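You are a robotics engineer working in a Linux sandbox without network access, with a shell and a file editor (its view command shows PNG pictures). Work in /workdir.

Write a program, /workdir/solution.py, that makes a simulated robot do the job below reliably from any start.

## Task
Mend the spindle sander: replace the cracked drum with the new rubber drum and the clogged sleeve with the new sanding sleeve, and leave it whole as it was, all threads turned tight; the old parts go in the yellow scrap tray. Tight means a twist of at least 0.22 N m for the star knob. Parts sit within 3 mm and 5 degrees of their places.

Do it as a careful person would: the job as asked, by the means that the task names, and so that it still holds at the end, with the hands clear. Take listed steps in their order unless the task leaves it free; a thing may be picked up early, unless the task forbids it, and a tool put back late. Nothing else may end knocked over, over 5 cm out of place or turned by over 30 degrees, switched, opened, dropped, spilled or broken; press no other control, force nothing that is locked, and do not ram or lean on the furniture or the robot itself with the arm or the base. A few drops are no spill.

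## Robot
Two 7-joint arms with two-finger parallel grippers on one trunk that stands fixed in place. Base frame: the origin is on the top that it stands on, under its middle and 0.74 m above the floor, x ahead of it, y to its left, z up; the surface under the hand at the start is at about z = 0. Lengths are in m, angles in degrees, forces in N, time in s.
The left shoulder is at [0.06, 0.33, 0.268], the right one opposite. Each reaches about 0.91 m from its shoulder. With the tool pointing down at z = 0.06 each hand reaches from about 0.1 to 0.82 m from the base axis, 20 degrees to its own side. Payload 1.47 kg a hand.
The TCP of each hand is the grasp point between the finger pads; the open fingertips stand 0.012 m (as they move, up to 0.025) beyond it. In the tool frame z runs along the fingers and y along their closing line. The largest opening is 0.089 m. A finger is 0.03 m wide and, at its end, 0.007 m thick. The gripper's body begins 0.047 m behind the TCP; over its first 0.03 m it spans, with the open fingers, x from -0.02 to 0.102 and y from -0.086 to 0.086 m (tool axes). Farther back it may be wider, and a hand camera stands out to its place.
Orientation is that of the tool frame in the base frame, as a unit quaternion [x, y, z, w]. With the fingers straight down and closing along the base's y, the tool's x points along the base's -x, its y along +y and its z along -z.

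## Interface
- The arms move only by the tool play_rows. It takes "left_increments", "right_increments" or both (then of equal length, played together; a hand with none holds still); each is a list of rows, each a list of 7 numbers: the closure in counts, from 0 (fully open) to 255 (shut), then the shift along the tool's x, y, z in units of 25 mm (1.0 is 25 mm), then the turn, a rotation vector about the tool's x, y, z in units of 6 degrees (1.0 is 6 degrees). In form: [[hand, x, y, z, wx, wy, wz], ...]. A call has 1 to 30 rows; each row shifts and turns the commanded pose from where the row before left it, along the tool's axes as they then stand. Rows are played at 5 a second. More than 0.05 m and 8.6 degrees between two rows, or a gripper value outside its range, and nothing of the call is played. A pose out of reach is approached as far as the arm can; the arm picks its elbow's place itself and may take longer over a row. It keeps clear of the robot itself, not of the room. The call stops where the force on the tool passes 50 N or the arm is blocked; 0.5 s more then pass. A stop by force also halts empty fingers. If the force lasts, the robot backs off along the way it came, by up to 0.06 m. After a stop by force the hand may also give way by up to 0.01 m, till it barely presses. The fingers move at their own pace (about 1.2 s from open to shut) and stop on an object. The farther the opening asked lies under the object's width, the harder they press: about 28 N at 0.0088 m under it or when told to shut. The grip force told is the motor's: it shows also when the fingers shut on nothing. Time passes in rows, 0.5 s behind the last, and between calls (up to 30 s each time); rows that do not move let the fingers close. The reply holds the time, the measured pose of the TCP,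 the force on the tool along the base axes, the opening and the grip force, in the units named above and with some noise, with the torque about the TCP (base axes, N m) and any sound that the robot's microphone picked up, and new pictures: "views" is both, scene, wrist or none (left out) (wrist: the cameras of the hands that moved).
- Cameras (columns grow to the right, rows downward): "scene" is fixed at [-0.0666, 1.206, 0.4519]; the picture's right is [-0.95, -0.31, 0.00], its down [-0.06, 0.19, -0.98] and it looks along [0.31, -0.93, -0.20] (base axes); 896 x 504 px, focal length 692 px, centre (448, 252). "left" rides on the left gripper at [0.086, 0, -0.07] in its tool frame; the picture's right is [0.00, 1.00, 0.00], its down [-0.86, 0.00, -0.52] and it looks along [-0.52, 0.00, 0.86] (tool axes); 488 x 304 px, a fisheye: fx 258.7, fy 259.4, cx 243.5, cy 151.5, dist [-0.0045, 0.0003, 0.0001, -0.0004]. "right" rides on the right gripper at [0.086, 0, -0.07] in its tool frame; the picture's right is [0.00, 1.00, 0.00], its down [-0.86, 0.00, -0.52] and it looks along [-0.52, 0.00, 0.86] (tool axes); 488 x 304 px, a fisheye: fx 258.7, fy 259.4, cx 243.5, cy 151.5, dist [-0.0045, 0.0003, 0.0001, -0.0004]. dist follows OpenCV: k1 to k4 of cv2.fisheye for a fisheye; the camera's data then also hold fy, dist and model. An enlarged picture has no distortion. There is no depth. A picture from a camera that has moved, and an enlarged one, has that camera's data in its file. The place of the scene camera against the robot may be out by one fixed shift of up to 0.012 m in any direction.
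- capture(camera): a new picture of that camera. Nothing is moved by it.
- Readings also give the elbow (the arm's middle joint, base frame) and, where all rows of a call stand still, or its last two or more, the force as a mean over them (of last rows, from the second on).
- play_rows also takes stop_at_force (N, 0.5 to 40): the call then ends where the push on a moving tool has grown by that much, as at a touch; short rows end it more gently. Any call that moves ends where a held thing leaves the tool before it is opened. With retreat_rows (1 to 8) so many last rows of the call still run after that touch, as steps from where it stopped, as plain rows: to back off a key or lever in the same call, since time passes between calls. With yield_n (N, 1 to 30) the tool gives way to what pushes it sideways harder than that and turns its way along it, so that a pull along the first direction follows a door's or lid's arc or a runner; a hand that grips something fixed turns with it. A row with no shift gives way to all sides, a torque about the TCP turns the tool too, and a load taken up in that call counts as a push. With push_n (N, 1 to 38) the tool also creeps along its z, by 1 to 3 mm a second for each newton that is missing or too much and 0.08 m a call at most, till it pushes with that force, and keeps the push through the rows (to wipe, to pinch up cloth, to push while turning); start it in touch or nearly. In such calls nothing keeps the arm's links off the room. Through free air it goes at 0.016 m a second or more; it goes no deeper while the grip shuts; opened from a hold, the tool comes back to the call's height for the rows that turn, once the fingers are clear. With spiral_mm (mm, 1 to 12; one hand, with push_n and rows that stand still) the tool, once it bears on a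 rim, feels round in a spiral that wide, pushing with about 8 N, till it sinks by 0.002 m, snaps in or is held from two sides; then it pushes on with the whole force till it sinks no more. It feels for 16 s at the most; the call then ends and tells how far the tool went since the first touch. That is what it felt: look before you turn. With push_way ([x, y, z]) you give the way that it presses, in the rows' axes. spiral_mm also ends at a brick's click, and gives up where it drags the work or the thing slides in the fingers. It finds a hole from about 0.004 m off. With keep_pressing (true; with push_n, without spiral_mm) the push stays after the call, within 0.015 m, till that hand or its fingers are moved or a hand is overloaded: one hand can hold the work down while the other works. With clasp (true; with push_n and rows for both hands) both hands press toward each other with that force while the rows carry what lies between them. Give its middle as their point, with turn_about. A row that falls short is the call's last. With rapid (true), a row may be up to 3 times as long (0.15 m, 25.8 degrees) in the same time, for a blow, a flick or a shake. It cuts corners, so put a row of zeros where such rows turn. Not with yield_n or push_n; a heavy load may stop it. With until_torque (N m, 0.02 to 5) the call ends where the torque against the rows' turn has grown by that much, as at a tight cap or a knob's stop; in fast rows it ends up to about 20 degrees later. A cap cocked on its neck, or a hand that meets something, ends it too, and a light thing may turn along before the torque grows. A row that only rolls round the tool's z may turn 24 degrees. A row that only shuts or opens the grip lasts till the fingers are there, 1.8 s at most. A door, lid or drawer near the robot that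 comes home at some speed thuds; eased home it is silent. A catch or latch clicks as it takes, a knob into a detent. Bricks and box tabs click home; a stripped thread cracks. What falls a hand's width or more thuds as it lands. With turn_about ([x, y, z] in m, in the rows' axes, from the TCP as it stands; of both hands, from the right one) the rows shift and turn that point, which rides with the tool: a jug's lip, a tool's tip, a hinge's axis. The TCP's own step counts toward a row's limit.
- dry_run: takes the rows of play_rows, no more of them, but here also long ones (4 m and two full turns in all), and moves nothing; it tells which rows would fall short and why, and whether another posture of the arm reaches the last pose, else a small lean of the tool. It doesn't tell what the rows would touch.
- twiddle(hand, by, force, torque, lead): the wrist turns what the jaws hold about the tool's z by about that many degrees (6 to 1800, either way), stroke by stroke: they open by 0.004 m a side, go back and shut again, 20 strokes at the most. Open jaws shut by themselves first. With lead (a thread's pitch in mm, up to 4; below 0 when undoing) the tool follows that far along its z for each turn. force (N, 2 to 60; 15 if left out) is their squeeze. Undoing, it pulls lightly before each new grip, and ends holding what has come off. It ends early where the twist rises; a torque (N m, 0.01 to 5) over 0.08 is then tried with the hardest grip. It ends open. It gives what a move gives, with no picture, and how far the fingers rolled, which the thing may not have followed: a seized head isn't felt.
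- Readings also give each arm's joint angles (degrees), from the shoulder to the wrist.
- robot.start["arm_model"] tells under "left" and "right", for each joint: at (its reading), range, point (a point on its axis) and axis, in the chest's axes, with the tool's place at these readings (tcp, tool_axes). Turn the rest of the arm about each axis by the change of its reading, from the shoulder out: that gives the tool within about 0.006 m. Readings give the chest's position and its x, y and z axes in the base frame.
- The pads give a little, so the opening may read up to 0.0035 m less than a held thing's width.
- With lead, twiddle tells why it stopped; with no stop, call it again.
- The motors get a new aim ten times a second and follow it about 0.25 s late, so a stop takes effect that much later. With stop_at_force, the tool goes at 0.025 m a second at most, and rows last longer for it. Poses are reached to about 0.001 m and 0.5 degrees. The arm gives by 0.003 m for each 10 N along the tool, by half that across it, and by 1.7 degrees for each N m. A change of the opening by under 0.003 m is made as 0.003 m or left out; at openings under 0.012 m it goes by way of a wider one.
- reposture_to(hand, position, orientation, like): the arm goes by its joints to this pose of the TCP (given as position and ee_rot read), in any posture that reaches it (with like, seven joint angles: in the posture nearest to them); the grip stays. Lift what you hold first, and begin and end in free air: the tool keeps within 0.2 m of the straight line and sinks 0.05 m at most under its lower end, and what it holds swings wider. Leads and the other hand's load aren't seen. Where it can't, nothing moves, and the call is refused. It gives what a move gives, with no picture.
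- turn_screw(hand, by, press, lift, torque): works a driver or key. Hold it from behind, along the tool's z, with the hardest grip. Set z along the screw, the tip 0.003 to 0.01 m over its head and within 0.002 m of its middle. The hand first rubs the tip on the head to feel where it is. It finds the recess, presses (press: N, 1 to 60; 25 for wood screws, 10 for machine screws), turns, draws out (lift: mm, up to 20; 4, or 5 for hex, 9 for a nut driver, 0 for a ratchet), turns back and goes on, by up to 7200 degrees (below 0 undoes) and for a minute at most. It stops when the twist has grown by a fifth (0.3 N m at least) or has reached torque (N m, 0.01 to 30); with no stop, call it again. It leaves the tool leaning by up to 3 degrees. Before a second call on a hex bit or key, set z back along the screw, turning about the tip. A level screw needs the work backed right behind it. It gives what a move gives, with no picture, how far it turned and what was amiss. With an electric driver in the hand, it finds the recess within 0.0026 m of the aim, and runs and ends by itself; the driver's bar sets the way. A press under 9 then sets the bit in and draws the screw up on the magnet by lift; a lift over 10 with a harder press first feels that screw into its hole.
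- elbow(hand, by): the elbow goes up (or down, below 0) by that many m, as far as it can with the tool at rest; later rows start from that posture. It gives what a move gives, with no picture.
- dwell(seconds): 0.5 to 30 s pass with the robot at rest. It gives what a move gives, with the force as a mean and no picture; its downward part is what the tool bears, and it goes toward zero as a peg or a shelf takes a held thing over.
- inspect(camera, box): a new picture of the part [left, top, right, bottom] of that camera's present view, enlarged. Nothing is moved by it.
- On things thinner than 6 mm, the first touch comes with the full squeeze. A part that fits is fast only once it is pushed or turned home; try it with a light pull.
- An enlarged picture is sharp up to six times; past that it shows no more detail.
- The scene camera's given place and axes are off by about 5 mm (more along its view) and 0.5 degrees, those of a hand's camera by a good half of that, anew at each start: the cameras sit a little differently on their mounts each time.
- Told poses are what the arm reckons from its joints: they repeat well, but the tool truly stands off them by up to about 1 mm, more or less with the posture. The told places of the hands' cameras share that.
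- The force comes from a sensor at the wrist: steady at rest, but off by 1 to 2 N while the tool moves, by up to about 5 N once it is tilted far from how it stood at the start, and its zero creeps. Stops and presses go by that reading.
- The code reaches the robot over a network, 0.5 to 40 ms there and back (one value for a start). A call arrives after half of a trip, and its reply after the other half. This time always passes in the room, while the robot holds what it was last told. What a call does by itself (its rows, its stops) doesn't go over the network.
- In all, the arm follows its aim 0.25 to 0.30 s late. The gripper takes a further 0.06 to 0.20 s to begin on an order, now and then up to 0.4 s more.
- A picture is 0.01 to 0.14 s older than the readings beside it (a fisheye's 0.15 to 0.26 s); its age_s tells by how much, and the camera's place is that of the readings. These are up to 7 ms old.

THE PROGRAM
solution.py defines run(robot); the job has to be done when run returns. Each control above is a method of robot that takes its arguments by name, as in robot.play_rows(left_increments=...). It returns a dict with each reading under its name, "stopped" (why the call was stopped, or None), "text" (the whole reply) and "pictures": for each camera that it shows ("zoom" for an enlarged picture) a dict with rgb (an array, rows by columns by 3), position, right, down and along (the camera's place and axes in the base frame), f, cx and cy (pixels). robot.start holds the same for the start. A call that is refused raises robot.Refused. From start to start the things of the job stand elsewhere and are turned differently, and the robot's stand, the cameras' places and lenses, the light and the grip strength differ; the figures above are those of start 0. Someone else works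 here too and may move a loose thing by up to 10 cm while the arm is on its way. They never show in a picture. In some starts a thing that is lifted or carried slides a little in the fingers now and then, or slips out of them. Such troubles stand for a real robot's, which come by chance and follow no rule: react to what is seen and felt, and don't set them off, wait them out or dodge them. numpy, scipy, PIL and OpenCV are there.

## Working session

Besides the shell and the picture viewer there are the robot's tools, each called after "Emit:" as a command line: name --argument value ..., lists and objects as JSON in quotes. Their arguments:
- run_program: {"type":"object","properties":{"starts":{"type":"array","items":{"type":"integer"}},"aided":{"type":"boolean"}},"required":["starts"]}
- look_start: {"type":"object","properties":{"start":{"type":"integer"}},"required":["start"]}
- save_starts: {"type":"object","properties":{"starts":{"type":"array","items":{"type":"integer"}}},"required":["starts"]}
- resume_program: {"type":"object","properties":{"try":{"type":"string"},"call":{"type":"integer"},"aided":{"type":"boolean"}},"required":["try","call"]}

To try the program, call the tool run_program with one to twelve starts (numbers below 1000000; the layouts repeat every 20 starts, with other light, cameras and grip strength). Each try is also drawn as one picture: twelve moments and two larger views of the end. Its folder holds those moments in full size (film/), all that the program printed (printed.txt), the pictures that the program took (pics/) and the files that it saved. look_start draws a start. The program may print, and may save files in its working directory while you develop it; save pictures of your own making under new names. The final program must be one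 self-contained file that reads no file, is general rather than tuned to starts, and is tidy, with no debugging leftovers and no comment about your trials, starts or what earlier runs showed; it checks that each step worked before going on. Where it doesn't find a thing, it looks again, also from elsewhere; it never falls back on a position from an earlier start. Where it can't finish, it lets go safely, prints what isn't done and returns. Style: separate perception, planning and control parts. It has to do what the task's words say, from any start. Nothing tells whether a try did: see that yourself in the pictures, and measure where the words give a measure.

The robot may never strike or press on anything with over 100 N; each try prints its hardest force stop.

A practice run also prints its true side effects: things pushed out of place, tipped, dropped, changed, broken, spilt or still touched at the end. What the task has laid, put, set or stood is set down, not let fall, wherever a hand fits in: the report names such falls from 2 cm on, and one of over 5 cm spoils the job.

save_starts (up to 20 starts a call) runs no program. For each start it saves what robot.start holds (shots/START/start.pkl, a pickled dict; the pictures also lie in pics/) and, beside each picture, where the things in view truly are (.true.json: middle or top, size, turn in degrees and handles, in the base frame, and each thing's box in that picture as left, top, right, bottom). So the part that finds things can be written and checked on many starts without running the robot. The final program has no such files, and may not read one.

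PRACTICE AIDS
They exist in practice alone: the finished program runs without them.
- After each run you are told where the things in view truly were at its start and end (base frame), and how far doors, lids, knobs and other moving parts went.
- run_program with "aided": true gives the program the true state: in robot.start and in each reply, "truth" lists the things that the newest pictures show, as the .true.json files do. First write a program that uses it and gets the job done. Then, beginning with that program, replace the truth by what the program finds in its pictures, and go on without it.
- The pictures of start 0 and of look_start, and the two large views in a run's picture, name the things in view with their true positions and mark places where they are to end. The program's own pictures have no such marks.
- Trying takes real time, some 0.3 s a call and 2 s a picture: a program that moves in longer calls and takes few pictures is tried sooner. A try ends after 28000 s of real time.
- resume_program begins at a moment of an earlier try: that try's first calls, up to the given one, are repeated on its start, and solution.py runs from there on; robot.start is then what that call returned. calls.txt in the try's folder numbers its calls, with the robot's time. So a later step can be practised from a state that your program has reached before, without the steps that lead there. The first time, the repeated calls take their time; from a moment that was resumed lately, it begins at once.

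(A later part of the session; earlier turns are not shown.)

Emit:
run_program --starts '[140,141,143,144,146,147,148,149]' --aided true

```text
start 140: the program ran to its end; ended at 1170 s after 789 calls; force stops 0; side effects: none; picture: runs/041_start140/film.png
truly, at the start (base frame, m): new rubber drum middle [0.224, 0.23, 0.03], turned -46.0 degrees; new sanding sleeve middle [0.341, 0.321, 0.03], turned -59.0 degrees; clamp washer middle [0.265, 0.03, 0.17], turned -90.0 degrees; star knob middle [0.265, 0.03, 0.189], turned -90.0 degrees; clogged sleeve middle [0.265, 0.03, 0.134], turned -90.0 degrees; yellow scrap tray top [0.27, -0.225, 0.004], turned -90.0 degrees; leaflet middle [0.53, -0.147, 0.133], turned -103.0 degrees; spindle sander middle [0.27, 0.03, 0.093], turned -90.0 degrees
truly, at the end (base frame, m): new rubber drum middle [0.266, 0.03, 0.134], turned 117.0 degrees; new sanding sleeve middle [0.266, 0.03, 0.134], turned -131.0 degrees; clamp washer middle [0.265, 0.03, 0.17], turned -84.0 degrees; star knob middle [0.265, 0.03, 0.189], turned 99.0 degrees; cracked drum middle [0.305, -0.175, 0.034], turned -118.0 degrees; clogged sleeve middle [0.291, -0.255, 0.034], turned -139.0 degrees; yellow scrap tray top [0.27, -0.225, 0.004], turned -90.0 degrees; yellow scrap tray middle [0.27, -0.225, 0.018], turned -90.0 degrees; leaflet middle [0.53, -0.147, 0.133], turned -103.0 degrees; spindle sander middle [0.27, 0.03, 0.093], turned -90.0 degrees
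INJECT [('new rubber drum', 0, [0.37]), ('new sanding sleeve', 0, [0.63])]
Trying again: INJECTED drop of new rubber drum
Backing out: the new rubber drum has left the fingers
Trying again: INJECTED drop of new sanding sleeve
Backing out: the new sanding sleeve has left the fingers
Trying again: the left hand was stopped on its way (left hand out of reach, approached as far as the arm can)
Backing out: the left hand was stopped on its way (left hand out of reach, approached as far as the arm can)
Backing out: the left hand was stopped on its way (left hand out of reach, approached as far as the arm can)
Backing out: the left hand was stopped on its way (left hand out of reach, approached as far as the arm can)
END 0

start 141: the program ran to its end; ended at 1236 s after 791 calls; force stops 0; side effects: none; picture: runs/041_start141/film.png
truly, at the start (base frame, m): new rubber drum middle [0.197, 0.162, 0.03], turned 147.0 degrees; new sanding sleeve middle [0.341, 0.257, 0.03], turned -122.0 degrees; clamp washer middle [0.265, -0.07, 0.17], turned -90.0 degrees; star knob middle [0.265, -0.07, 0.189], turned -90.0 degrees; clogged sleeve middle [0.265, -0.07, 0.134], turned -90.0 degrees; yellow scrap tray top [0.27, -0.325, 0.004], turned -90.0 degrees; spindle sander middle [0.27, -0.07, 0.093], turned -90.0 degrees; leaflet middle [0.596, -0.217, 0.133], turned -91.0 degrees
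truly, at the end (base frame, m): new rubber drum middle [0.265, -0.07, 0.134], turned 120.0 degrees; new sanding sleeve middle [0.265, -0.07, 0.134], turned -169.0 degrees; clamp washer middle [0.265, -0.07, 0.17], turned 116.0 degrees; star knob middle [0.265, -0.07, 0.189], turned -27.0 degrees; cracked drum middle [0.304, -0.376, 0.034], turned -152.0 degrees; clogged sleeve middle [0.291, -0.296, 0.034], turned -133.0 degrees; yellow scrap tray top [0.27, -0.325, 0.004], turned -90.0 degrees; yellow scrap tray middle [0.27, -0.325, 0.018], turned -90.0 degrees; spindle sander middle [0.27, -0.07, 0.093], turned -90.0 degrees; leaflet middle [0.596, -0.217, 0.133], turned -91.0 degrees
INJECT [('star knob', 1, [0.35]), ('clamp washer', 1, [0.27])]
Trying again: INJECTED drop of clamp washer
Backing out: the clamp washer has left the fingers
Trying again: INJECTED drop of star knob
Backing out: the star knob has left the fingers
Trying again: the right hand was stopped on its way (stopped in row 5 (right hand): the held thing left the tool; the commanded pose is now the measured one)
Backing out: the star knob has left the fingers
END 0

start 143: the program ran to its end; ended at 954 s after 593 calls; force stops 0; side effects: none; picture: runs/041_start143/film.png
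truly, at the start (base frame, m): new rubber drum middle [0.374, 0.276, 0.03], turned 75.0 degrees; new sanding sleeve middle [0.191, 0.287, 0.03], turned -52.0 degrees; clamp washer middle [0.215, 0.08, 0.17], turned -90.0 degrees; star knob middle [0.215, 0.08, 0.189], turned -90.0 degrees; clogged sleeve middle [0.215, 0.08, 0.134], turned -90.0 degrees; yellow scrap tray top [0.22, -0.175, 0.004], turned -90.0 degrees; oil can middle [0.58, 0.521, 0.093], turned -70.0 degrees; spindle sander middle [0.22, 0.08, 0.093], turned -90.0 degrees
truly, at the end (base frame, m): new rubber drum middle [0.215, 0.08, 0.134], turned -22.0 degrees; new sanding sleeve middle [0.215, 0.081, 0.134], turned -154.0 degrees; clamp washer middle [0.215, 0.081, 0.17], turned 5.0 degrees; star knob middle [0.215, 0.08, 0.189], turned -80.0 degrees; cracked drum middle [0.255, -0.221, 0.034], turned -131.0 degrees; clogged sleeve middle [0.242, -0.141, 0.034], turned -143.0 degrees; yellow scrap tray top [0.22, -0.175, 0.004], turned -90.0 degrees; yellow scrap tray middle [0.22, -0.175, 0.018], turned -90.0 degrees; leaflet middle [0.461, -0.233, 0.133], turned -99.0 degrees; spindle sander middle [0.22, 0.08, 0.093], turned -90.0 degrees
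INJECT [('clamp washer', 1, [0.29]), ('star knob', 0, [0.32])]
Trying again: INJECTED drop of star knob
Backing out: the star knob has left the fingers
Trying again: INJECTED drop of clamp washer
Backing out: the clamp washer has left the fingers
Trying again: the left hand was stopped on its way (left hand out of reach, approached as far as the arm can)
END 0

start 144: the program ran to its end; ended at 1016 s after 583 calls; force stops 0; side effects: none; picture: runs/041_start144/film.png
truly, at the start (base frame, m): new rubber drum middle [0.447, 0.276, 0.03], turned 65.0 degrees; new sanding sleeve middle [0.32, 0.392, 0.03], turned 124.0 degrees; clamp washer middle [0.265, 0.13, 0.17], turned -90.0 degrees; star knob middle [0.265, 0.13, 0.189], turned -90.0 degrees; clogged sleeve middle [0.265, 0.13, 0.134], turned -90.0 degrees; yellow scrap tray top [0.27, -0.125, 0.004], turned -90.0 degrees; leaflet middle [0.604, -0.04, 0.133], turned -92.0 degrees; spindle sander middle [0.27, 0.13, 0.093], turned -90.0 degrees; yellow scrap tray middle [0.27, -0.125, 0.018], turned -90.0 degrees; oil can middle [0.63, 0.571, 0.093], turned -70.0 degrees
truly, at the end (base frame, m): new sanding sleeve middle [0.265, 0.13, 0.134], turned 64.0 degrees; clamp washer middle [0.265, 0.13, 0.17], turned 127.0 degrees; star knob middle [0.265, 0.13, 0.189], turned -22.0 degrees; cracked drum middle [0.238, -0.109, 0.034], turned -106.0 degrees; clogged sleeve middle [0.295, -0.155, 0.034], turned -120.0 degrees; yellow scrap tray top [0.27, -0.125, 0.004], turned -90.0 degrees; yellow scrap tray middle [0.27, -0.125, 0.018], turned -90.0 degrees; spindle sander middle [0.27, 0.13, 0.093], turned -90.0 degrees; leaflet middle [0.604, -0.04, 0.133], turned -92.0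 degrees
INJECT [('clamp washer', 0, [0.44]), ('star knob', 0, [0.49])]
Trying again: INJECTED drop of star knob
Backing out: the star knob has left the fingers
Trying again: INJECTED drop of clamp washer
Backing out: the clamp washer has left the fingers
END 0

start 146: the program ran to its end; ended at 3772 s after 1878 calls; force stops 0; side effects: none; picture: runs/041_start146/film.png
truly, at the start (base frame, m): new rubber drum middle [0.159, 0.204, 0.03], turned -138.0 degrees; new sanding sleeve middle [0.257, 0.128, 0.03], turned 165.0 degrees; clamp washer middle [0.265, -0.07, 0.17], turned -90.0 degrees; star knob middle [0.265, -0.07, 0.189], turned -90.0 degrees; clogged sleeve middle [0.265, -0.07, 0.134], turned -90.0 degrees; yellow scrap tray top [0.27, -0.325, 0.004], turned -90.0 degrees; spindle sander middle [0.27, -0.07, 0.093], turned -90.0 degrees
truly, at the end (base frame, m): new sanding sleeve middle [0.265, -0.07, 0.134], turned 64.0 degrees; clamp washer middle [0.265, -0.071, 0.17], turned -91.0 degrees; star knob middle [0.16, -0.239, 0.016], turned -32.0 degrees; cracked drum middle [0.305, -0.374, 0.034], turned -151.0 degrees; clogged sleeve middle [0.292, -0.293, 0.034], turned -132.0 degrees; yellow scrap tray top [0.27, -0.325, 0.004], turned -90.0 degrees; spindle sander middle [0.27, -0.07, 0.093], turned -90.0 degrees; yellow scrap tray middle [0.27, -0.325, 0.018], turned -90.0 degrees
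INJECT [('new rubber drum', 0, [0.21]), ('star knob', 1, [0.4])]
Trying again: the new rubber drum is not where it was expected
Trying again: INJECTED drop of new rubber drum
Backing out: the new rubber drum has left the fingers
Trying again: the left hand was stopped on its way (left hand out of reach, approached as far as the arm can)
Trying again: INJECTED drop of star knob
Backing out: the star knob has left the fingers
Trying again: no hand can get at the star knob
Trying again: the star knob is nowhere to be seen
Trying again: no hand can get at the star knob
Trying again: the star knob is nowhere to be seen
Trying again: no hand can get at the star knob
Trying again: the star knob is nowhere to be seen
Trying again: no hand can get at the star knob
Trying again: the star knob is nowhere to be seen
Trying again: no hand can get at the star knob
Trying again: the star knob is nowhere to be seen
Trying again: no hand can get at the star knob
Trying again: the star knob is nowhere to be seen
Trying again: no hand can get at the star knob
Giving up: 14 attempts were not enough
Not done: screw the star knob on tight; see that both old parts are in the tray
END 2

start 147: the program ran to its end; ended at 2310 s after 1336 calls; force stops 0; side effects: none; picture: runs/041_start147/film.png
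truly, at the start (base frame, m): new rubber drum middle [0.257, 0.127, 0.03], turned -147.0 degrees; new sanding sleeve middle [0.328, 0.238, 0.03], turned -1.0 degrees; clamp washer middle [0.265, -0.07, 0.17], turned -90.0 degrees; star knob middle [0.265, -0.07, 0.189], turned -90.0 degrees; clogged sleeve middle [0.265, -0.07, 0.134], turned -90.0 degrees; yellow scrap tray top [0.27, -0.325, 0.004], turned -90.0 degrees; leaflet middle [0.531, -0.176, 0.133], turned -98.0 degrees; spindle sander middle [0.27, -0.07, 0.093], turned -90.0 degrees
truly, at the end (base frame, m): new rubber drum middle [0.265, -0.07, 0.134], turned -137.0 degrees; new sanding sleeve middle [0.266, -0.069, 0.134], turned -46.0 degrees; clamp washer middle [0.314, 0.033, 0.106], turned 98.0 degrees; star knob middle [0.26, -0.157, 0.113], turned -19.0 degrees; spindle sander middle [0.27, -0.07, 0.093], turned -90.0 degrees; leaflet middle [0.531, -0.176, 0.133], turned -98.0 degrees; yellow scrap tray middle [0.27, -0.325, 0.018], turned -90.0 degrees
INJECT [('clamp washer', 0, [0.79]), ('new rubber drum', 0, [0.85])]
Trying again: INJECTED drop of clamp washer
Backing out: the clamp washer has left the fingers
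Trying again: INJECTED drop of new rubber drum
Backing out: the new rubber drum has left the fingers
Trying again: the fingers did not close on the clamp washer
Trying again: the clamp washer is nowhere to be seen
Trying again: the fingers did not close on the clamp washer
Trying again: the clamp washer is nowhere to be seen
Trying again: the fingers did not close on the clamp washer
Trying again: the clamp washer is nowhere to be seen
Trying again: the fingers did not close on the clamp washer
Trying again: the clamp washer is nowhere to be seen
Trying again: the fingers did not close on the clamp washer
Trying again: the clamp washer is nowhere to be seen
Trying again: the fingers did not close on the clamp washer
Trying again: the clamp washer is nowhere to be seen
Giving up: 14 attempts were not enough
Not done: refit the clamp washer; screw the star knob on tight; see that both old parts are in the tray
END 3

start 148: the program ran to its end; ended at 1103 s after 1012 calls; force stops 0; side effects: none; picture: runs/041_start148/film.png
truly, at the start (base frame, m): new rubber drum middle [0.236, 0.158, 0.03], turned -131.0 degrees; new sanding sleeve middle [0.21, 0.236, 0.03], turned -150.0 degrees; clamp washer middle [0.265, -0.07, 0.17], turned -90.0 degrees; star knob middle [0.265, -0.07, 0.189], turned -90.0 degrees; clogged sleeve middle [0.265, -0.07, 0.134], turned -90.0 degrees; yellow scrap tray top [0.27, -0.325, 0.004], turned -90.0 degrees; leaflet middle [0.504, -0.242, 0.133], turned -85.0 degrees; spindle sander middle [0.27, -0.07, 0.093], turned -90.0 degrees; yellow scrap tray middle [0.27, -0.325, 0.018], turned -90.0 degrees
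truly, at the end (base frame, m): new rubber drum middle [0.265, -0.07, 0.134], turned -149.0 degrees; new sanding sleeve middle [0.265, -0.07, 0.134], turned 54.0 degrees; clamp washer middle [0.265, -0.07, 0.17], turned -76.0 degrees; star knob middle [0.265, -0.07, 0.189], turned 91.0 degrees; cracked drum middle [0.306, -0.376, 0.034], turned -152.0 degrees; clogged sleeve middle [0.292, -0.295, 0.034], turned -133.0 degrees; yellow scrap tray top [0.271, -0.325, 0.004], turned -90.0 degrees; yellow scrap tray middle [0.271, -0.325, 0.018], turned -90.0 degrees; leaflet middle [0.504, -0.242, 0.133], turned -85.0 degrees; spindle sander middle [0.27, -0.07, 0.093], turned -90.0 degrees
INJECT [('clamp washer', 1, [0.79]), ('new sanding sleeve', 0, [0.45])]
Trying again: INJECTED drop of new sanding sleeve
Backing out: the new sanding sleeve has left the fingers
Trying again: there is no spot for the new sanding sleeve
Backing out: there is no spot for the new sanding sleeve
Backing out: there is no spot for the new sanding sleeve
Backing out: there is no spot for the new sanding sleeve
Trying again: the left hand was stopped on its way (left hand out of reach, approached as far as the arm can)
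Backing out: the left hand was stopped on its way (left hand out of reach, approached as far as the arm can)
Backing out: the left hand was stopped on its way (left hand out of reach, approached as far as the arm can)
Backing out: the left hand was stopped on its way (left hand out of reach, approached as far as the arm can)
Trying again: the right hand was stopped on its way (stopped in row 5 (right hand): the held thing left the tool; the commanded pose is now the measured one)
Backing out: the clamp washer has left the fingers
END 0

start 149: the program ran to its end; ended at 949 s after 589 calls; force stops 0; side effects: none; picture: runs/041_start149/film.png
truly, at the start (base frame, m): new rubber drum middle [0.082, 0.139, 0.03], turned 166.0 degrees; new sanding sleeve middle [0.262, 0.287, 0.03], turned 128.0 degrees; clamp washer middle [0.265, 0.08, 0.17], turned -90.0 degrees; star knob middle [0.265, 0.08, 0.189], turned -90.0 degrees; clogged sleeve middle [0.265, 0.08, 0.134], turned -90.0 degrees; yellow scrap tray top [0.27, -0.175, 0.004], turned -90.0 degrees; spindle sander middle [0.27, 0.08, 0.093], turned -90.0 degrees; leaflet middle [0.522, -0.083, 0.133], turned -99.0 degrees
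truly, at the end (base frame, m): new rubber drum middle [0.266, 0.08, 0.134], turned -160.0 degrees; new sanding sleeve middle [0.266, 0.079, 0.134], turned 89.0 degrees; clamp washer middle [0.266, 0.08, 0.17], turned -170.0 degrees; star knob middle [0.265, 0.08, 0.189], turned -77.0 degrees; cracked drum middle [0.236, -0.157, 0.034], turned -118.0 degrees; clogged sleeve middle [0.292, -0.203, 0.034], turned -125.0 degrees; yellow scrap tray top [0.27, -0.175, 0.004], turned -90.0 degrees; yellow scrap tray middle [0.27, -0.175, 0.018], turned -90.0 degrees; leaflet middle [0.522, -0.083, 0.133], turned -99.0 degrees; spindle sander middle [0.27, 0.08, 0.093], turned -90.0 degrees
INJECT [('clamp washer', 0, [0.38]), ('star knob', 0, [0.53])]
Trying again: INJECTED drop of star knob
Backing out: the star knob has left the fingers
Trying again: INJECTED drop of clamp washer
Backing out: the clamp washer has left the fingers
END 0
```

```bash
cd /workdir; grep -n "Trying\|Backing\|FOUND\|Done" runs/041_start147/log.txt | cut -c1-200; grep -n "T clamp washer" runs/041_start147/log.txt | cut -c1-150 | tail -30
```

```text
57:   FOUND #54 new sanding sleeve [0.329 0.238 0.03 ] tilt 0 true ([0.328, 0.238, 0.03], 0)
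65:Done: find the sander, the tray and the new parts
188:Done: take off the star knob
207:Trying again: INJECTED drop of clamp washer
209:Backing out: the clamp washer has left the fingers
259:   FOUND #223 clamp washer [0.266 0.069 0.006] tilt 180 true ([0.265, 0.069, 0.006], 180)
260:Done: take off the clamp washer
293:Done: put the clogged sleeve in the tray
320:Done: put the cracked drum in the tray
345:Trying again: INJECTED drop of new rubber drum
347:Backing out: the new rubber drum has left the fingers
395:   FOUND #327 new rubber drum [0.306 0.168 0.03 ] tilt 0 true ([0.306, 0.168, 0.03], 180)
453:   FOUND #374 new rubber drum [ 0.265 -0.07   0.133] tilt 0 true ([0.265, -0.07, 0.134], 180)
454:Done: fit the new rubber drum
482:Done: fit the new sanding sleeve
495:Trying again: the fingers did not close on the clamp washer
587:Trying again: the clamp washer is nowhere to be seen
643:   FOUND #537 clamp washer [0.263 0.057 0.006] tilt 180 true ([0.263, 0.059, 0.01], 160)
661:Trying again: the fingers did not close on the clamp washer
755:Trying again: the clamp washer is nowhere to be seen
798:   FOUND #675 clamp washer [0.258 0.055 0.006] tilt 180 true ([0.258, 0.055, 0.006], 180)
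816:Trying again: the fingers did not close on the clamp washer
927:Trying again: the clamp washer is nowhere to be seen
970:   FOUND #822 clamp washer [0.258 0.052 0.006] tilt 180 true ([0.258, 0.051, 0.006], 180)
988:Trying again: the fingers did not close on the clamp washer
1091:Trying again: the clamp washer is nowhere to be seen
1142:   FOUND #969 clamp washer [0.258 0.052 0.006] tilt 180 true ([0.258, 0.051, 0.006], 180)
1160:Trying again: the fingers did not close on the clamp washer
1259:Trying again: the clamp washer is nowhere to be seen
1304:   FOUND #1111 clamp washer [0.262 0.051 0.006] tilt 180 true ([0.261, 0.051, 0.006], 180)
1322:Trying again: the fingers did not close on the clamp washer
1428:Trying again: the clamp washer is nowhere to be seen
1473:   FOUND #1256 clamp washer [0.263 0.052 0.006] tilt 180 true ([0.263, 0.051, 0.006], 180)
1553:   FOUND #1315 clamp washer [ 0.247 -0.023  0.106] tilt 180 true ([0.247, -0.023, 0.106], 180)
201:        T clamp washer [0.265, -0.07, 0.199] yaw -90.0 tilt 0  in tool [ 0.   0.5 24.2]
203:        T clamp washer [0.3, 0.073, 0.119] yaw -16.0 tilt 11  in tool [-0.3  0.2 24.4]
205:        T clamp washer [0.265, 0.069, 0.006] yaw -146.0 tilt 180  in tool [ 39. -31. 133.]
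494:        T clamp washer [0.263, 0.059, 0.01] yaw -139.0 tilt 160  in tool [-20.4   0.4  31.5]
660:        T clamp washer [0.261, 0.054, 0.008] yaw -140.0 tilt 170  in tool [-18.9  -2.4  31.1]
663:        T clamp washer [0.258, 0.055, 0.006] yaw -136.0 tilt 179  in tool [-17.7  -5.3  33. ]
665:        T clamp washer [0.258, 0.055, 0.006] yaw -136.0 tilt 180  in tool [-8.7 -5.  82.1]
815:        T clamp washer [0.257, 0.049, 0.01] yaw -138.0 tilt 160  in tool [-21.3  -0.4  31.2]
818:        T clamp washer [0.258, 0.051, 0.006] yaw -141.0 tilt 180  in tool [-18.    0.5  34.3]
987:        T clamp washer [0.258, 0.051, 0.007] yaw -143.0 tilt 177  in tool [-17.    1.1  35.5]
990:        T clamp washer [0.258, 0.051, 0.006] yaw -143.0 tilt 180  in tool [-16.6   1.2  36.6]
1159:        T clamp washer [0.261, 0.05, 0.008] yaw -143.0 tilt 170  in tool [-22.8   3.   31.1]
1162:        T clamp washer [0.261, 0.051, 0.006] yaw -145.0 tilt 180  in tool [-21.4   3.   32.8]
1321:        T clamp washer [0.262, 0.051, 0.007] yaw -144.0 tilt 176  in tool [-16.    0.8  35.2]
1324:        T clamp washer [0.263, 0.051, 0.008] yaw -146.0 tilt 171  in tool [-15.1   2.2  32.4]
1326:        T clamp washer [0.263, 0.051, 0.006] yaw -147.0 tilt 180  in tool [ 1.9  1.8 80.9]
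1491:        T clamp washer [0.264, 0.068, 0.015] yaw -145.0 tilt 176  in tool [-25.8   0.9  30.7]
1493:        T clamp washer [0.217, -0.007, 0.137] yaw 72.0 tilt 103  in tool [-24.8  -0.8  30. ]
1495:        T clamp washer [0.225, -0.011, 0.141] yaw 61.0 tilt 88  in tool [-25.4  -1.2  30.3]
1498:        T clamp washer [0.227, -0.012, 0.14] yaw 65.0 tilt 93  in tool [-24.7  -0.5  30.6]
1500:        T clamp washer [0.227, -0.013, 0.125] yaw 65.0 tilt 93  in tool [-24.5  -0.3  30.8]
1502:        T clamp washer [0.226, -0.012, 0.121] yaw 65.0 tilt 93  in tool [-24.9  -0.8  29.9]
1504:        T clamp washer [0.247, -0.023, 0.106] yaw 99.0 tilt 180  in tool [-32.3  -0.7  56.9]
1567:        T clamp washer [0.247, -0.024, 0.116] yaw 98.0 tilt 180  in tool [-14.1  -0.6  23. ]
1569:        T clamp washer [0.305, 0.016, 0.2] yaw 121.0 tilt 72  in tool [-14.8   0.6  22.1]
1571:        T clamp washer [0.305, 0.015, 0.147] yaw 114.0 tilt 65  in tool [-14.4   0.6  22.7]
1574:        T clamp washer [0.305, 0.014, 0.148] yaw 114.0 tilt 65  in tool [-14.7   0.2  22.8]
1576:        T clamp washer [0.305, 0.014, 0.129] yaw 114.0 tilt 65  in tool [-15.6   0.5  22.6]
1578:        T clamp washer [0.305, 0.014, 0.125] yaw 114.0 tilt 65  in tool [-15.    0.4  22.9]
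1580:        T clamp washer [0.314, 0.033, 0.106] yaw 98.0 tilt 0  in tool [12.4 -3.1 16.7]
```

```bash
cd /workdir && for r in 140 148; do echo == $r; grep -n "Trying\|Backing\|FOUND\|Done" runs/041_start$r/log.txt | cut -c1-200; done
```

```text
== 140
65:   FOUND #58 new sanding sleeve [0.341 0.321 0.03 ] tilt 0 true ([0.341, 0.321, 0.03], 0)
121:   FOUND #97 new rubber drum [0.223 0.229 0.03 ] tilt 0 true ([0.224, 0.23, 0.03], 0)
122:Done: find the sander, the tray and the new parts
246:Done: take off the star knob
274:Done: take off the clamp washer
303:Done: put the clogged sleeve in the tray
331:Done: put the cracked drum in the tray
357:Trying again: INJECTED drop of new rubber drum
359:Backing out: the new rubber drum has left the fingers
415:   FOUND #327 new rubber drum [0.28  0.182 0.03 ] tilt 0 true ([0.28, 0.182, 0.03], 180)
479:   FOUND #377 new rubber drum [0.265 0.029 0.134] tilt 0 true ([0.265, 0.03, 0.134], 180)
480:Done: fit the new rubber drum
499:Trying again: INJECTED drop of new sanding sleeve
501:Backing out: the new sanding sleeve has left the fingers
543:   FOUND #426 new sanding sleeve [0.218 0.222 0.022] tilt 90 true ([0.218, 0.222, 0.021], 90)
573:Trying again: the left hand was stopped on its way (left hand out of reach, approached as far as the arm can)
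584:Backing out: the left hand was stopped on its way (left hand out of reach, approached as far as the arm can)
594:Backing out: the left hand was stopped on its way (left hand out of reach, approached as far as the arm can)
605:Backing out: the left hand was stopped on its way (left hand out of reach, approached as far as the arm can)
670:   FOUND #509 new sanding sleeve [0.431 0.078 0.022] tilt 90 true ([0.432, 0.078, 0.021], 90)
756:   FOUND #570 new sanding sleeve [0.218 0.112 0.122] tilt 90 true ([0.217, 0.113, 0.121], 90)
811:   FOUND #614 new sanding sleeve [ 0.208 -0.066  0.13 ] tilt 0 true ([0.208, -0.065, 0.13], 0)
891:   FOUND #670 new sanding sleeve [0.265 0.03  0.134] tilt 0 true ([0.266, 0.03, 0.134], 0)
892:Done: fit the new sanding sleeve
930:Done: refit the clamp washer
1024:Done: screw the star knob on tight
1032:Done: see that both old parts are in the tray
== 148
55:   FOUND #53 new sanding sleeve [0.21  0.236 0.03 ] tilt 0 true ([0.21, 0.236, 0.03], 0)
63:Done: find the sander, the tray and the new parts
186:Done: take off the star knob
213:Done: take off the clamp washer
241:Done: put the clogged sleeve in the tray
271:Done: put the cracked drum in the tray
308:Done: fit the new rubber drum
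329:Trying again: INJECTED drop of new sanding sleeve
331:Backing out: the new sanding sleeve has left the fingers
361:   FOUND #299 new sanding sleeve [0.249 0.071 0.022] tilt 90 true ([0.248, 0.071, 0.021], 90)
452:Trying again: there is no spot for the new sanding sleeve
531:Backing out: there is no spot for the new sanding sleeve
610:Backing out: there is no spot for the new sanding sleeve
688:Backing out: there is no spot for the new sanding sleeve
723:   FOUND #641 new sanding sleeve [0.249 0.097 0.022] tilt 90 true ([0.249, 0.098, 0.021], 90)
751:Trying again: the left hand was stopped on its way (left hand out of reach, approached as far as the arm can)
762:Backing out: the left hand was stopped on its way (left hand out of reach, approached as far as the arm can)
773:Backing out: the left hand was stopped on its way (left hand out of reach, approached as far as the arm can)
784:Backing out: the left hand was stopped on its way (left hand out of reach, approached as far as the arm can)
838:   FOUND #714 new sanding sleeve [0.402 0.081 0.022] tilt 90 true ([0.401, 0.081, 0.021], 90)
899:   FOUND #761 new sanding sleeve [ 0.206 -0.041  0.13 ] tilt 0 true ([0.206, -0.04, 0.13], 0)
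958:   FOUND #807 new sanding sleeve [ 0.265 -0.071  0.134] tilt 0 true ([0.265, -0.07, 0.134], 0)
959:Done: fit the new sanding sleeve
980:Trying again: the right hand was stopped on its way (stopped in row 5 (right hand): the held thing left the tool; the commanded pose is now the measured one)
982:Backing out: the clamp washer has left the fingers
1044:   FOUND #869 clamp washer [ 0.313 -0.015  0.106] tilt 0 true ([0.313, -0.014, 0.106], 0)
1117:   FOUND #922 clamp washer [ 0.265 -0.071  0.171] tilt 0 true ([0.265, -0.07, 0.17], 0)
1118:Done: refit the clamp washer
1210:Done: screw the star knob on tight
1218:Done: see that both old parts are in the tray
```

```bash
cd /workdir && sed -n 545,625p runs/041_start140/log.txt | cut -c1-290
```

```text
  #428 l play_ro  t619 p[0.4688, 0.0273, 0.4191] yaw60 F[-2.2, -0.8, 0.9] M[0.13, -0.13, 0.18] o0.0884 g0 J[53, -26, -14, 132, -29, 24, -61]  
  #429 l play_ro  t620 p[0.4772, 0.021, 0.4207] yaw54 F[-2.4, -0.6, 1.1] M[0.13, -0.13, 0.19] o0.0884 g0 J[58, -25, -21, 133, -24, 19, -71]  
  #430 l repostu  t624 p[0.478, 0.0201, 0.42] yaw53 F[-2.3, -0.7, 1.5] M[0.17, -0.08, 0.2] o0.0884 g0 J[13, -5, 20, 96, -174, -36, 85]  
  #431 l play_ro  t625 p[0.4778, 0.0199, 0.42] yaw53 F[-2.4, -0.6, 1.5] M[0.16, -0.08, 0.2] o0.0884 g0 J[13, -5, 20, 96, -174, -36, 85]  
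  #432 l repostu  t628 p[0.2247, 0.2175, 0.3801] yaw139 F[0.0, -0.5, 0.6] M[0.09, 0.01, -0.01] o0.0884 g0 J[18, -31, 6, 119, -173, -82, 163]  
  #433 l play_ro  t629 p[0.225, 0.2164, 0.3803] yaw140 F[-0.3, -0.1, 0.6] M[0.01, -0.05, -0.02] o0.0884 g0 J[16, -31, 7, 119, -172, -83, 162]  
  #435 l play_ro  t630 p[0.226, 0.2163, 0.3801] yaw140 F[-0.4, -0.1, 0.7] M[0.03, -0.04, -0.02] o0.0655 g0 J[16, -31, 7, 118, -172, -83, 162]  
  #436 l play_ro  t634 p[0.218, 0.2217, 0.1204] yaw139 F[-0.2, -0.1, 0.8] M[0.02, -0.02, -0.02] o0.0655 g0 J[-4, -29, 23, 160, -155, -40, 137]  
  #437 inspect  {'camera': 'left', 'box': [177, 88, 308, 219]}
      E new sanding sleeve [0.218 0.222 0.022] tilt 90 m0.95 b0.69 c1.00 err 0 confirm/reach_round/take/attempt
  #438 l play_ro {'stop_at_force': 6} t636 p[0.2184, 0.2217, 0.0828] yaw139 F[-0.3, -0.5, 0.9] M[0.08, -0.04, 0.0] o0.0655 g0 J[-5, -22, 24, 163, -153, -30, 135]  
  #439 l play_ro  t637 p[0.2185, 0.2218, 0.0819] yaw140 F[-0.8, -0.3, 0.8] M[0.05, -0.1, 0.01] o0.0655 g0 J[-5, -22, 24, 163, -153, -30, 135]  
  #440 inspect  {'camera': 'left', 'box': [170, 101, 316, 247]}
      E new sanding sleeve [0.218 0.222 0.022] tilt 90 m0.94 b0.63 c1.00 err 0 confirm/reach_round/take/attempt
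  #441 l play_ro  t639 p[0.2175, 0.2217, 0.0827] yaw139 F[-0.5, -0.4, 0.6] M[0.06, -0.07, 0.0] o0.0655 g0 J[-5, -23, 24, 164, -153, -30, 135]  
  #442 l play_ro {'stop_at_force': 4} t641 p[0.2173, 0.2217, 0.043] yaw139 F[-0.4, -0.3, 0.8] M[0.06, -0.04, 0.0] o0.0655 g0 J[-5, -14, 24, 166, -150, -19, 131]  
  #443 l play_ro  t643 p[0.2173, 0.2217, 0.043] yaw139 F[-0.2, -0.6, 1.0] M[0.1, 0.0, 0.01] o0.0420 g10 J[-5, -14, 24, 166, -150, -19, 131]  
        T new sanding sleeve [0.217, 0.222, 0.021] yaw -130.0 tilt 90  in tool [-4.4  0.  21.6]
  #444 l play_ro {'stop_at_force': 15} t644 p[0.2179, 0.2221, 0.0528] yaw139 F[-0.7, -0.2, 0.7] M[0.04, -0.09, 0.0] o0.0420 g10 J[-5, -16, 24, 165, -151, -22, 132]  
        T new sanding sleeve [0.218, 0.222, 0.031] yaw -130.0 tilt 90  in tool [-3.8  0.1 21.5]
  #445 l play_ro  t648 p[0.226, 0.2163, 0.3801] yaw139 F[-0.7, -0.1, 0.7] M[0.03, -0.08, -0.01] o0.0420 g10 J[-10, -35, 19, 119, -163, -85, 145]  
        T new sanding sleeve [0.226, 0.217, 0.358] yaw -130.0 tilt 90  in tool [-4.3 -0.5 21.7]
  #446 l play_ro  t652 p[0.4779, 0.0198, 0.4183] yaw53 F[-2.2, -0.5, 1.2] M[0.13, -0.07, 0.17] o0.0420 g11 J[-36, -11, 59, 97, -151, -39, 66]  
        T new sanding sleeve [0.494, 0.014, 0.405] yaw 147.0 tilt 84  in tool [-4.9  0.3 21.1]
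  #447 l play_ro  t653 p[0.478, 0.0201, 0.4202] yaw54 F[-2.4, -0.7, 1.0] M[0.13, -0.13, 0.19] o0.0420 g10 J[-35, -12, 57, 98, -150, -38, 65]  
        T new sanding sleeve [0.494, 0.014, 0.407] yaw 147.0 tilt 84  in tool [-4.6  0.3 21.1]
  #448 l play_ro  t657 p[0.4208, 0.063, 0.4266] yaw120 F[0.3, -1.0, 0.0] M[0.12, 0.04, 0.04] o0.0420 g10 J[-107, -32, 127, 49, -175, -95, 148]  {'left hand out of reach, approached as far as the arm can': 'row 13 (row 13: joint 5, 6 at its end (1 is at the shoulder); short by 0.005 m and 6
        T new sanding sleeve [0.426, 0.071, 0.407] yaw -147.0 tilt 81  in tool [-4.4  0.5 21.4]
Trying again: the left hand was stopped on its way (left hand out of reach, approached as far as the arm can)
  #449 l play_ro {'stop_at_force': 15} t658 p[0.4188, 0.064, 0.4315] yaw120 F[0.4, -1.3, 0.0] M[0.17, 0.02, 0.07] o0.0420 g11 J[-106, -31, 126, 50, -175, -94, 148]  
        T new sanding sleeve [0.424, 0.072, 0.412] yaw -147.0 tilt 81  in tool [-4.6  0.5 21.2]
  #450 l play_ro {'stop_at_force': 15} t659 p[0.4174, 0.0648, 0.4326] yaw120 F[0.2, -1.3, -0.2] M[0.17, 0.0, 0.08] o0.0420 g11 J[-106, -31, 126, 50, -175, -94, 148]  
        T new sanding sleeve [0.423, 0.073, 0.413] yaw -147.0 tilt 81  in tool [-4.5  0.2 21.5]
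  #451 l play_ro  t662 p[0.4778, 0.0194, 0.4196] yaw53 F[-2.0, -0.7, 1.3] M[0.17, -0.06, 0.19] o0.0420 g11 J[-27, -9, 53, 97, -157, -37, 71]  
        T new sanding sleeve [0.494, 0.013, 0.406] yaw 147.0 tilt 84  in tool [-4.6  0.3 21.6]
  #452 l play_ro  t663 p[0.4778, 0.0201, 0.4205] yaw53 F[-2.4, -0.8, 1.1] M[0.16, -0.13, 0.22] o0.0420 g10 J[-27, -9, 53, 97, -157, -38, 70]  
        T new sanding sleeve [0.494, 0.014, 0.408] yaw 147.0 tilt 84  in tool [-4.8 -0.4 20.8]
  #453 l play_ro  t666 p[0.4199, 0.063, 0.4254] yaw121 F[0.1, -1.2, 0.1] M[0.14, 0.01, 0.06] o0.0420 g10 J[-107, -32, 127, 49, -175, -95, 148]  {'left hand out of reach, approached as far as the arm can': 'row 13 (row 13: joint 5, 6 at its end (1 is at the shoulder); short by 0.005 m and 5
        T new sanding sleeve [0.425, 0.071, 0.406] yaw -146.0 tilt 81  in tool [-4.3  0.3 21.2]
Backing out: the left hand was stopped on its way (left hand out of reach, approached as far as the arm can)
  #454 l play_ro {'stop_at_force': 15} t668 p[0.4173, 0.0641, 0.4309] yaw121 F[0.6, -1.4, -0.2] M[0.18, 0.07, 0.08] o0.0420 g10 J[-106, -31, 126, 50, -175, -95, 148]  
        T new sanding sleeve [0.423, 0.072, 0.412] yaw -146.0 tilt 81  in tool [-4.1 -0.2 20.9]
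  #455 l play_ro {'stop_at_force': 15} t668 p[0.4173, 0.0638, 0.4318] yaw121 F[0.2, -1.0, 0.2] M[0.12, 0.04, 0.04] o0.0420 g11 J[-107, -31, 126, 49, -175, -95, 148]  
        T new sanding sleeve [0.423, 0.072, 0.413] yaw -146.0 tilt 81  in tool [-4.4 -0.4 20.8]
  #456 l play_ro  t672 p[0.4775, 0.0199, 0.4197] yaw53 F[-2.1, -0.5, 1.4] M[0.14, -0.06, 0.17] o0.0420 g10 J[-26, -9, 52, 97, -157, -37, 70]  
        T new sanding sleeve [0.493, 0.013, 0.407] yaw 147.0 tilt 84  in tool [-3.7 -0.2 20.9]
  #457 l play_ro  t673 p[0.4774, 0.0199, 0.4198] yaw53 F[-2.5, -0.5, 1.1] M[0.12, -0.13, 0.2] o0.0420 g10 J[-26, -9, 52, 97, -157, -37, 70]  
  #458 l play_ro  t676 p[0.421, 0.0629, 0.4264] yaw120 F[0.4, -1.5, -0.1] M[0.19, 0.03, 0.06] o0.0420 g10 J[-107, -32, 125, 50, -174, -94, 148]  {'left hand out of reach, approached as far as the arm can': 'row 13 (row 13: joint 5, 6 at its end (1 is at the shoulder); short by 0.005 m and 
        T new sanding sleeve [0.427, 0.071, 0.407] yaw -147.0 tilt 81  in tool [-4.1 -0.2 21.5]
Backing out: the left hand was stopped on its way (left hand out of reach, approached as far as the arm can)
  #459 l play_ro {'stop_at_force': 15} t677 p[0.4181, 0.0637, 0.4315] yaw120 F[-0.1, -1.3, -0.1] M[0.17, -0.03, 0.05] o0.0420 g11 J[-105, -31, 124, 50, -174, -94, 148]  
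        T new sanding sleeve [0.424, 0.072, 0.412] yaw -147.0 tilt 82  in tool [-4.5 -0.2 21.5]
  #460 l play_ro {'stop_at_force': 15} t678 p[0.4179, 0.0649, 0.4323] yaw121 F[0.2, -1.5, -0.2] M[0.2, 0.01, 0.07] o0.0420 g11 J[-105, -31, 124, 50, -174, -94, 148]  
        T new sanding sleeve [0.424, 0.073, 0.413] yaw -147.0 tilt 82  in tool [-4.2 -0.3 21.4]
  #461 l play_ro  t682 p[0.4774, 0.0195, 0.4193] yaw53 F[-2.4, -0.5, 1.3] M[0.16, -0.1, 0.19] o0.0420 g11 J[-28, -9, 54, 97, -158, -38, 71]  
        T new sanding sleeve [0.494, 0.013, 0.406] yaw 147.0 tilt 84  in tool [-4.8 -0.2 21.7]
  #462 l play_ro  t683 p[0.4775, 0.0195, 0.4202] yaw53 F[-2.5, -0.6, 1.0] M[0.13, -0.14, 0.2] o0.0420 g11 J[-27, -9, 52, 98, -156, -37, 69]  
        T new sanding sleeve [0.494, 0.013, 0.407] yaw 147.0 tilt 84  in tool [-4.7  0.  21.6]
  #463 l play_ro  t686 p[0.4217, 0.0618, 0.4265] yaw119 F[-0.1, -1.2, -0.6] M[0.16, -0.04, 0.05] o0.0420 g10 J[-107, -32, 126, 49, -175, -94, 147]  {'left hand out of reach, approached as far as the arm can': 'row 13 (row 13: joint 5, 6 at its end (1 is at the shoulder); short by 0.004 m a
        T new sanding sleeve [0.427, 0.07, 0.407] yaw -148.0 tilt 81  in tool [-4.6  0.4 21.3]
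Backing out: the left hand was stopped on its way (left hand out of reach, approached as far as the arm can)
  #464 l play_ro {'stop_at_force': 4} t692 p[0.4216, 0.0614, 0.3064] yaw119 F[0.2, -1.3, 0.4] M[0.16, 0.03, 0.06] o0.0420 g11 J[-81, -43, 92, 83, -153, -75, 134]  
        T new sanding sleeve [0.427, 0.07, 0.287] yaw -148.0 tilt 81  in tool [-4.8  0.2 21.4]
  #465 l play_ro {'stop_at_force': 4} t699 p[0.4215, 0.0619, 0.1873] yaw119 F[0.2, -1.4, 0.3] M[0.18, 0.03, 0.08] o0.0420 g11 J[-78, -48, 97, 99, -148, -58, 135]  
        T new sanding sleeve [0.427, 0.07, 0.168] yaw -148.0 tilt 81  in tool [-4.4  0.3 21.2]
  #466 l play_ro {'stop_at_force': 4} t705 p[0.4208, 0.0619, 0.0898] yaw119 F[0.0, -1.3, 1.0] M[0.11, 0.06, 0.06] o0.0420 g10 J[-81, -53, 106, 106, -142, -47, 134] stopped in row 27 (left hand): the force on the tool changed by as much as was asked; the commanded pose now l 
        T new sanding sleeve [0.427, 0.07, 0.07] yaw -148.0 tilt 81  in tool [-4.  -0.1 21.9]
  #467 l play_ro  t706 p[0.422, 0.0627, 0.0906] yaw119 F[3.1, 0.0, 2.4] M[0.07, 0.2, 0.08] o0.0580 g0 J[-81, -53, 106, 106, -142, -47, 133]  
        T new sanding sleeve [0.432, 0.078, 0.021] yaw -150.0 tilt 90  in tool [-8.3 14.4 70. ]
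  #468 l play_ro {'stop_at_force': 15} t709 p[0.4206, 0.0621, 0.139] yaw119 F[0.3, -1.6, -0.2] M[0.22, 0.01, 0.08] o0.0583 g0 J[-79, -50, 101, 103, -145, -53, 134]  
  #469 l play_ro  t711 p[0.4197, 0.0609, 0.3806] yaw119 F[0.2, -1.1, -0.3] M[0.15, 0.0, 0.04] o0.0583 g0 J[-89, -43, 90, 67, -152, -88, 132]  
  #470 l play_ro  t715 p[0.4775, 0.0201, 0.42] yaw54 F[-2.2, -0.7, 1.4] M[0.16, -0.08, 0.19] o0.0583 g0 J[-38, -13, 59, 98, -146, -39, 62]  
  #471 l repostu  t718 p[0.478, 0.0201, 0.4197] yaw53 F[-2.2, -0.8, 1.2] M[0.15, -0.11, 0.2] o0.0583 g0 J[54, -24, -17, 133, -19, 19, -76]  
  #472 l play_ro  t719 p[0.4769, 0.02, 0.4199] yaw53 F[-2.3, -0.7, 1.3] M[0.15, -0.1, 0.2] o0.0583 g0 J[54, -24, -17, 133, -19, 19, -75]  
  #473 l repostu  t722 p[0.3696, 0.1, 0.4301] yaw-180 F[-0.4, 0.0, 0.4] M[0.0, -0.03, -0.02] o0.0583 g0 J[36, -14, 0, 98, 0, 95, 36]  
  #474 l play_ro  t724 p[0.3708, 0.1004, 0.43] yaw-180 F[-0.2, -0.2, 0.6] M[0.03, -0.02, -0.01] o0.0583 g0 J[36, -14, 0, 98, 0, 95, 36]  
  #475 l play_ro  t725 p[0.3708, 0.1004, 0.4299] yaw-180 F[0.1, -0.4, 0.3] M[0.07, 0.01, -0.01] o0.0884 g0 J[36, -14, 0, 98, 0, 95, 36]  
  #477 l play_ro  t728 p[0.4201, 0.0619, 0.2724] yaw143 F[-0.2, -0.2, 0.4] M[0.04, -0.02, -0.02] o0.0884 g0 J[38, -5, -1, 115, 0, 70, 0]  
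  #478 capture  {'camera': 'left'}
  #479 inspect  {'camera': 'left', 'box': [189, 47, 263, 121]}
      E new sanding sleeve [0.429 0.082 0.03 ] tilt 0 m0.37 b0.12 c1.00 err 9 pick_out/spot/search/search
```

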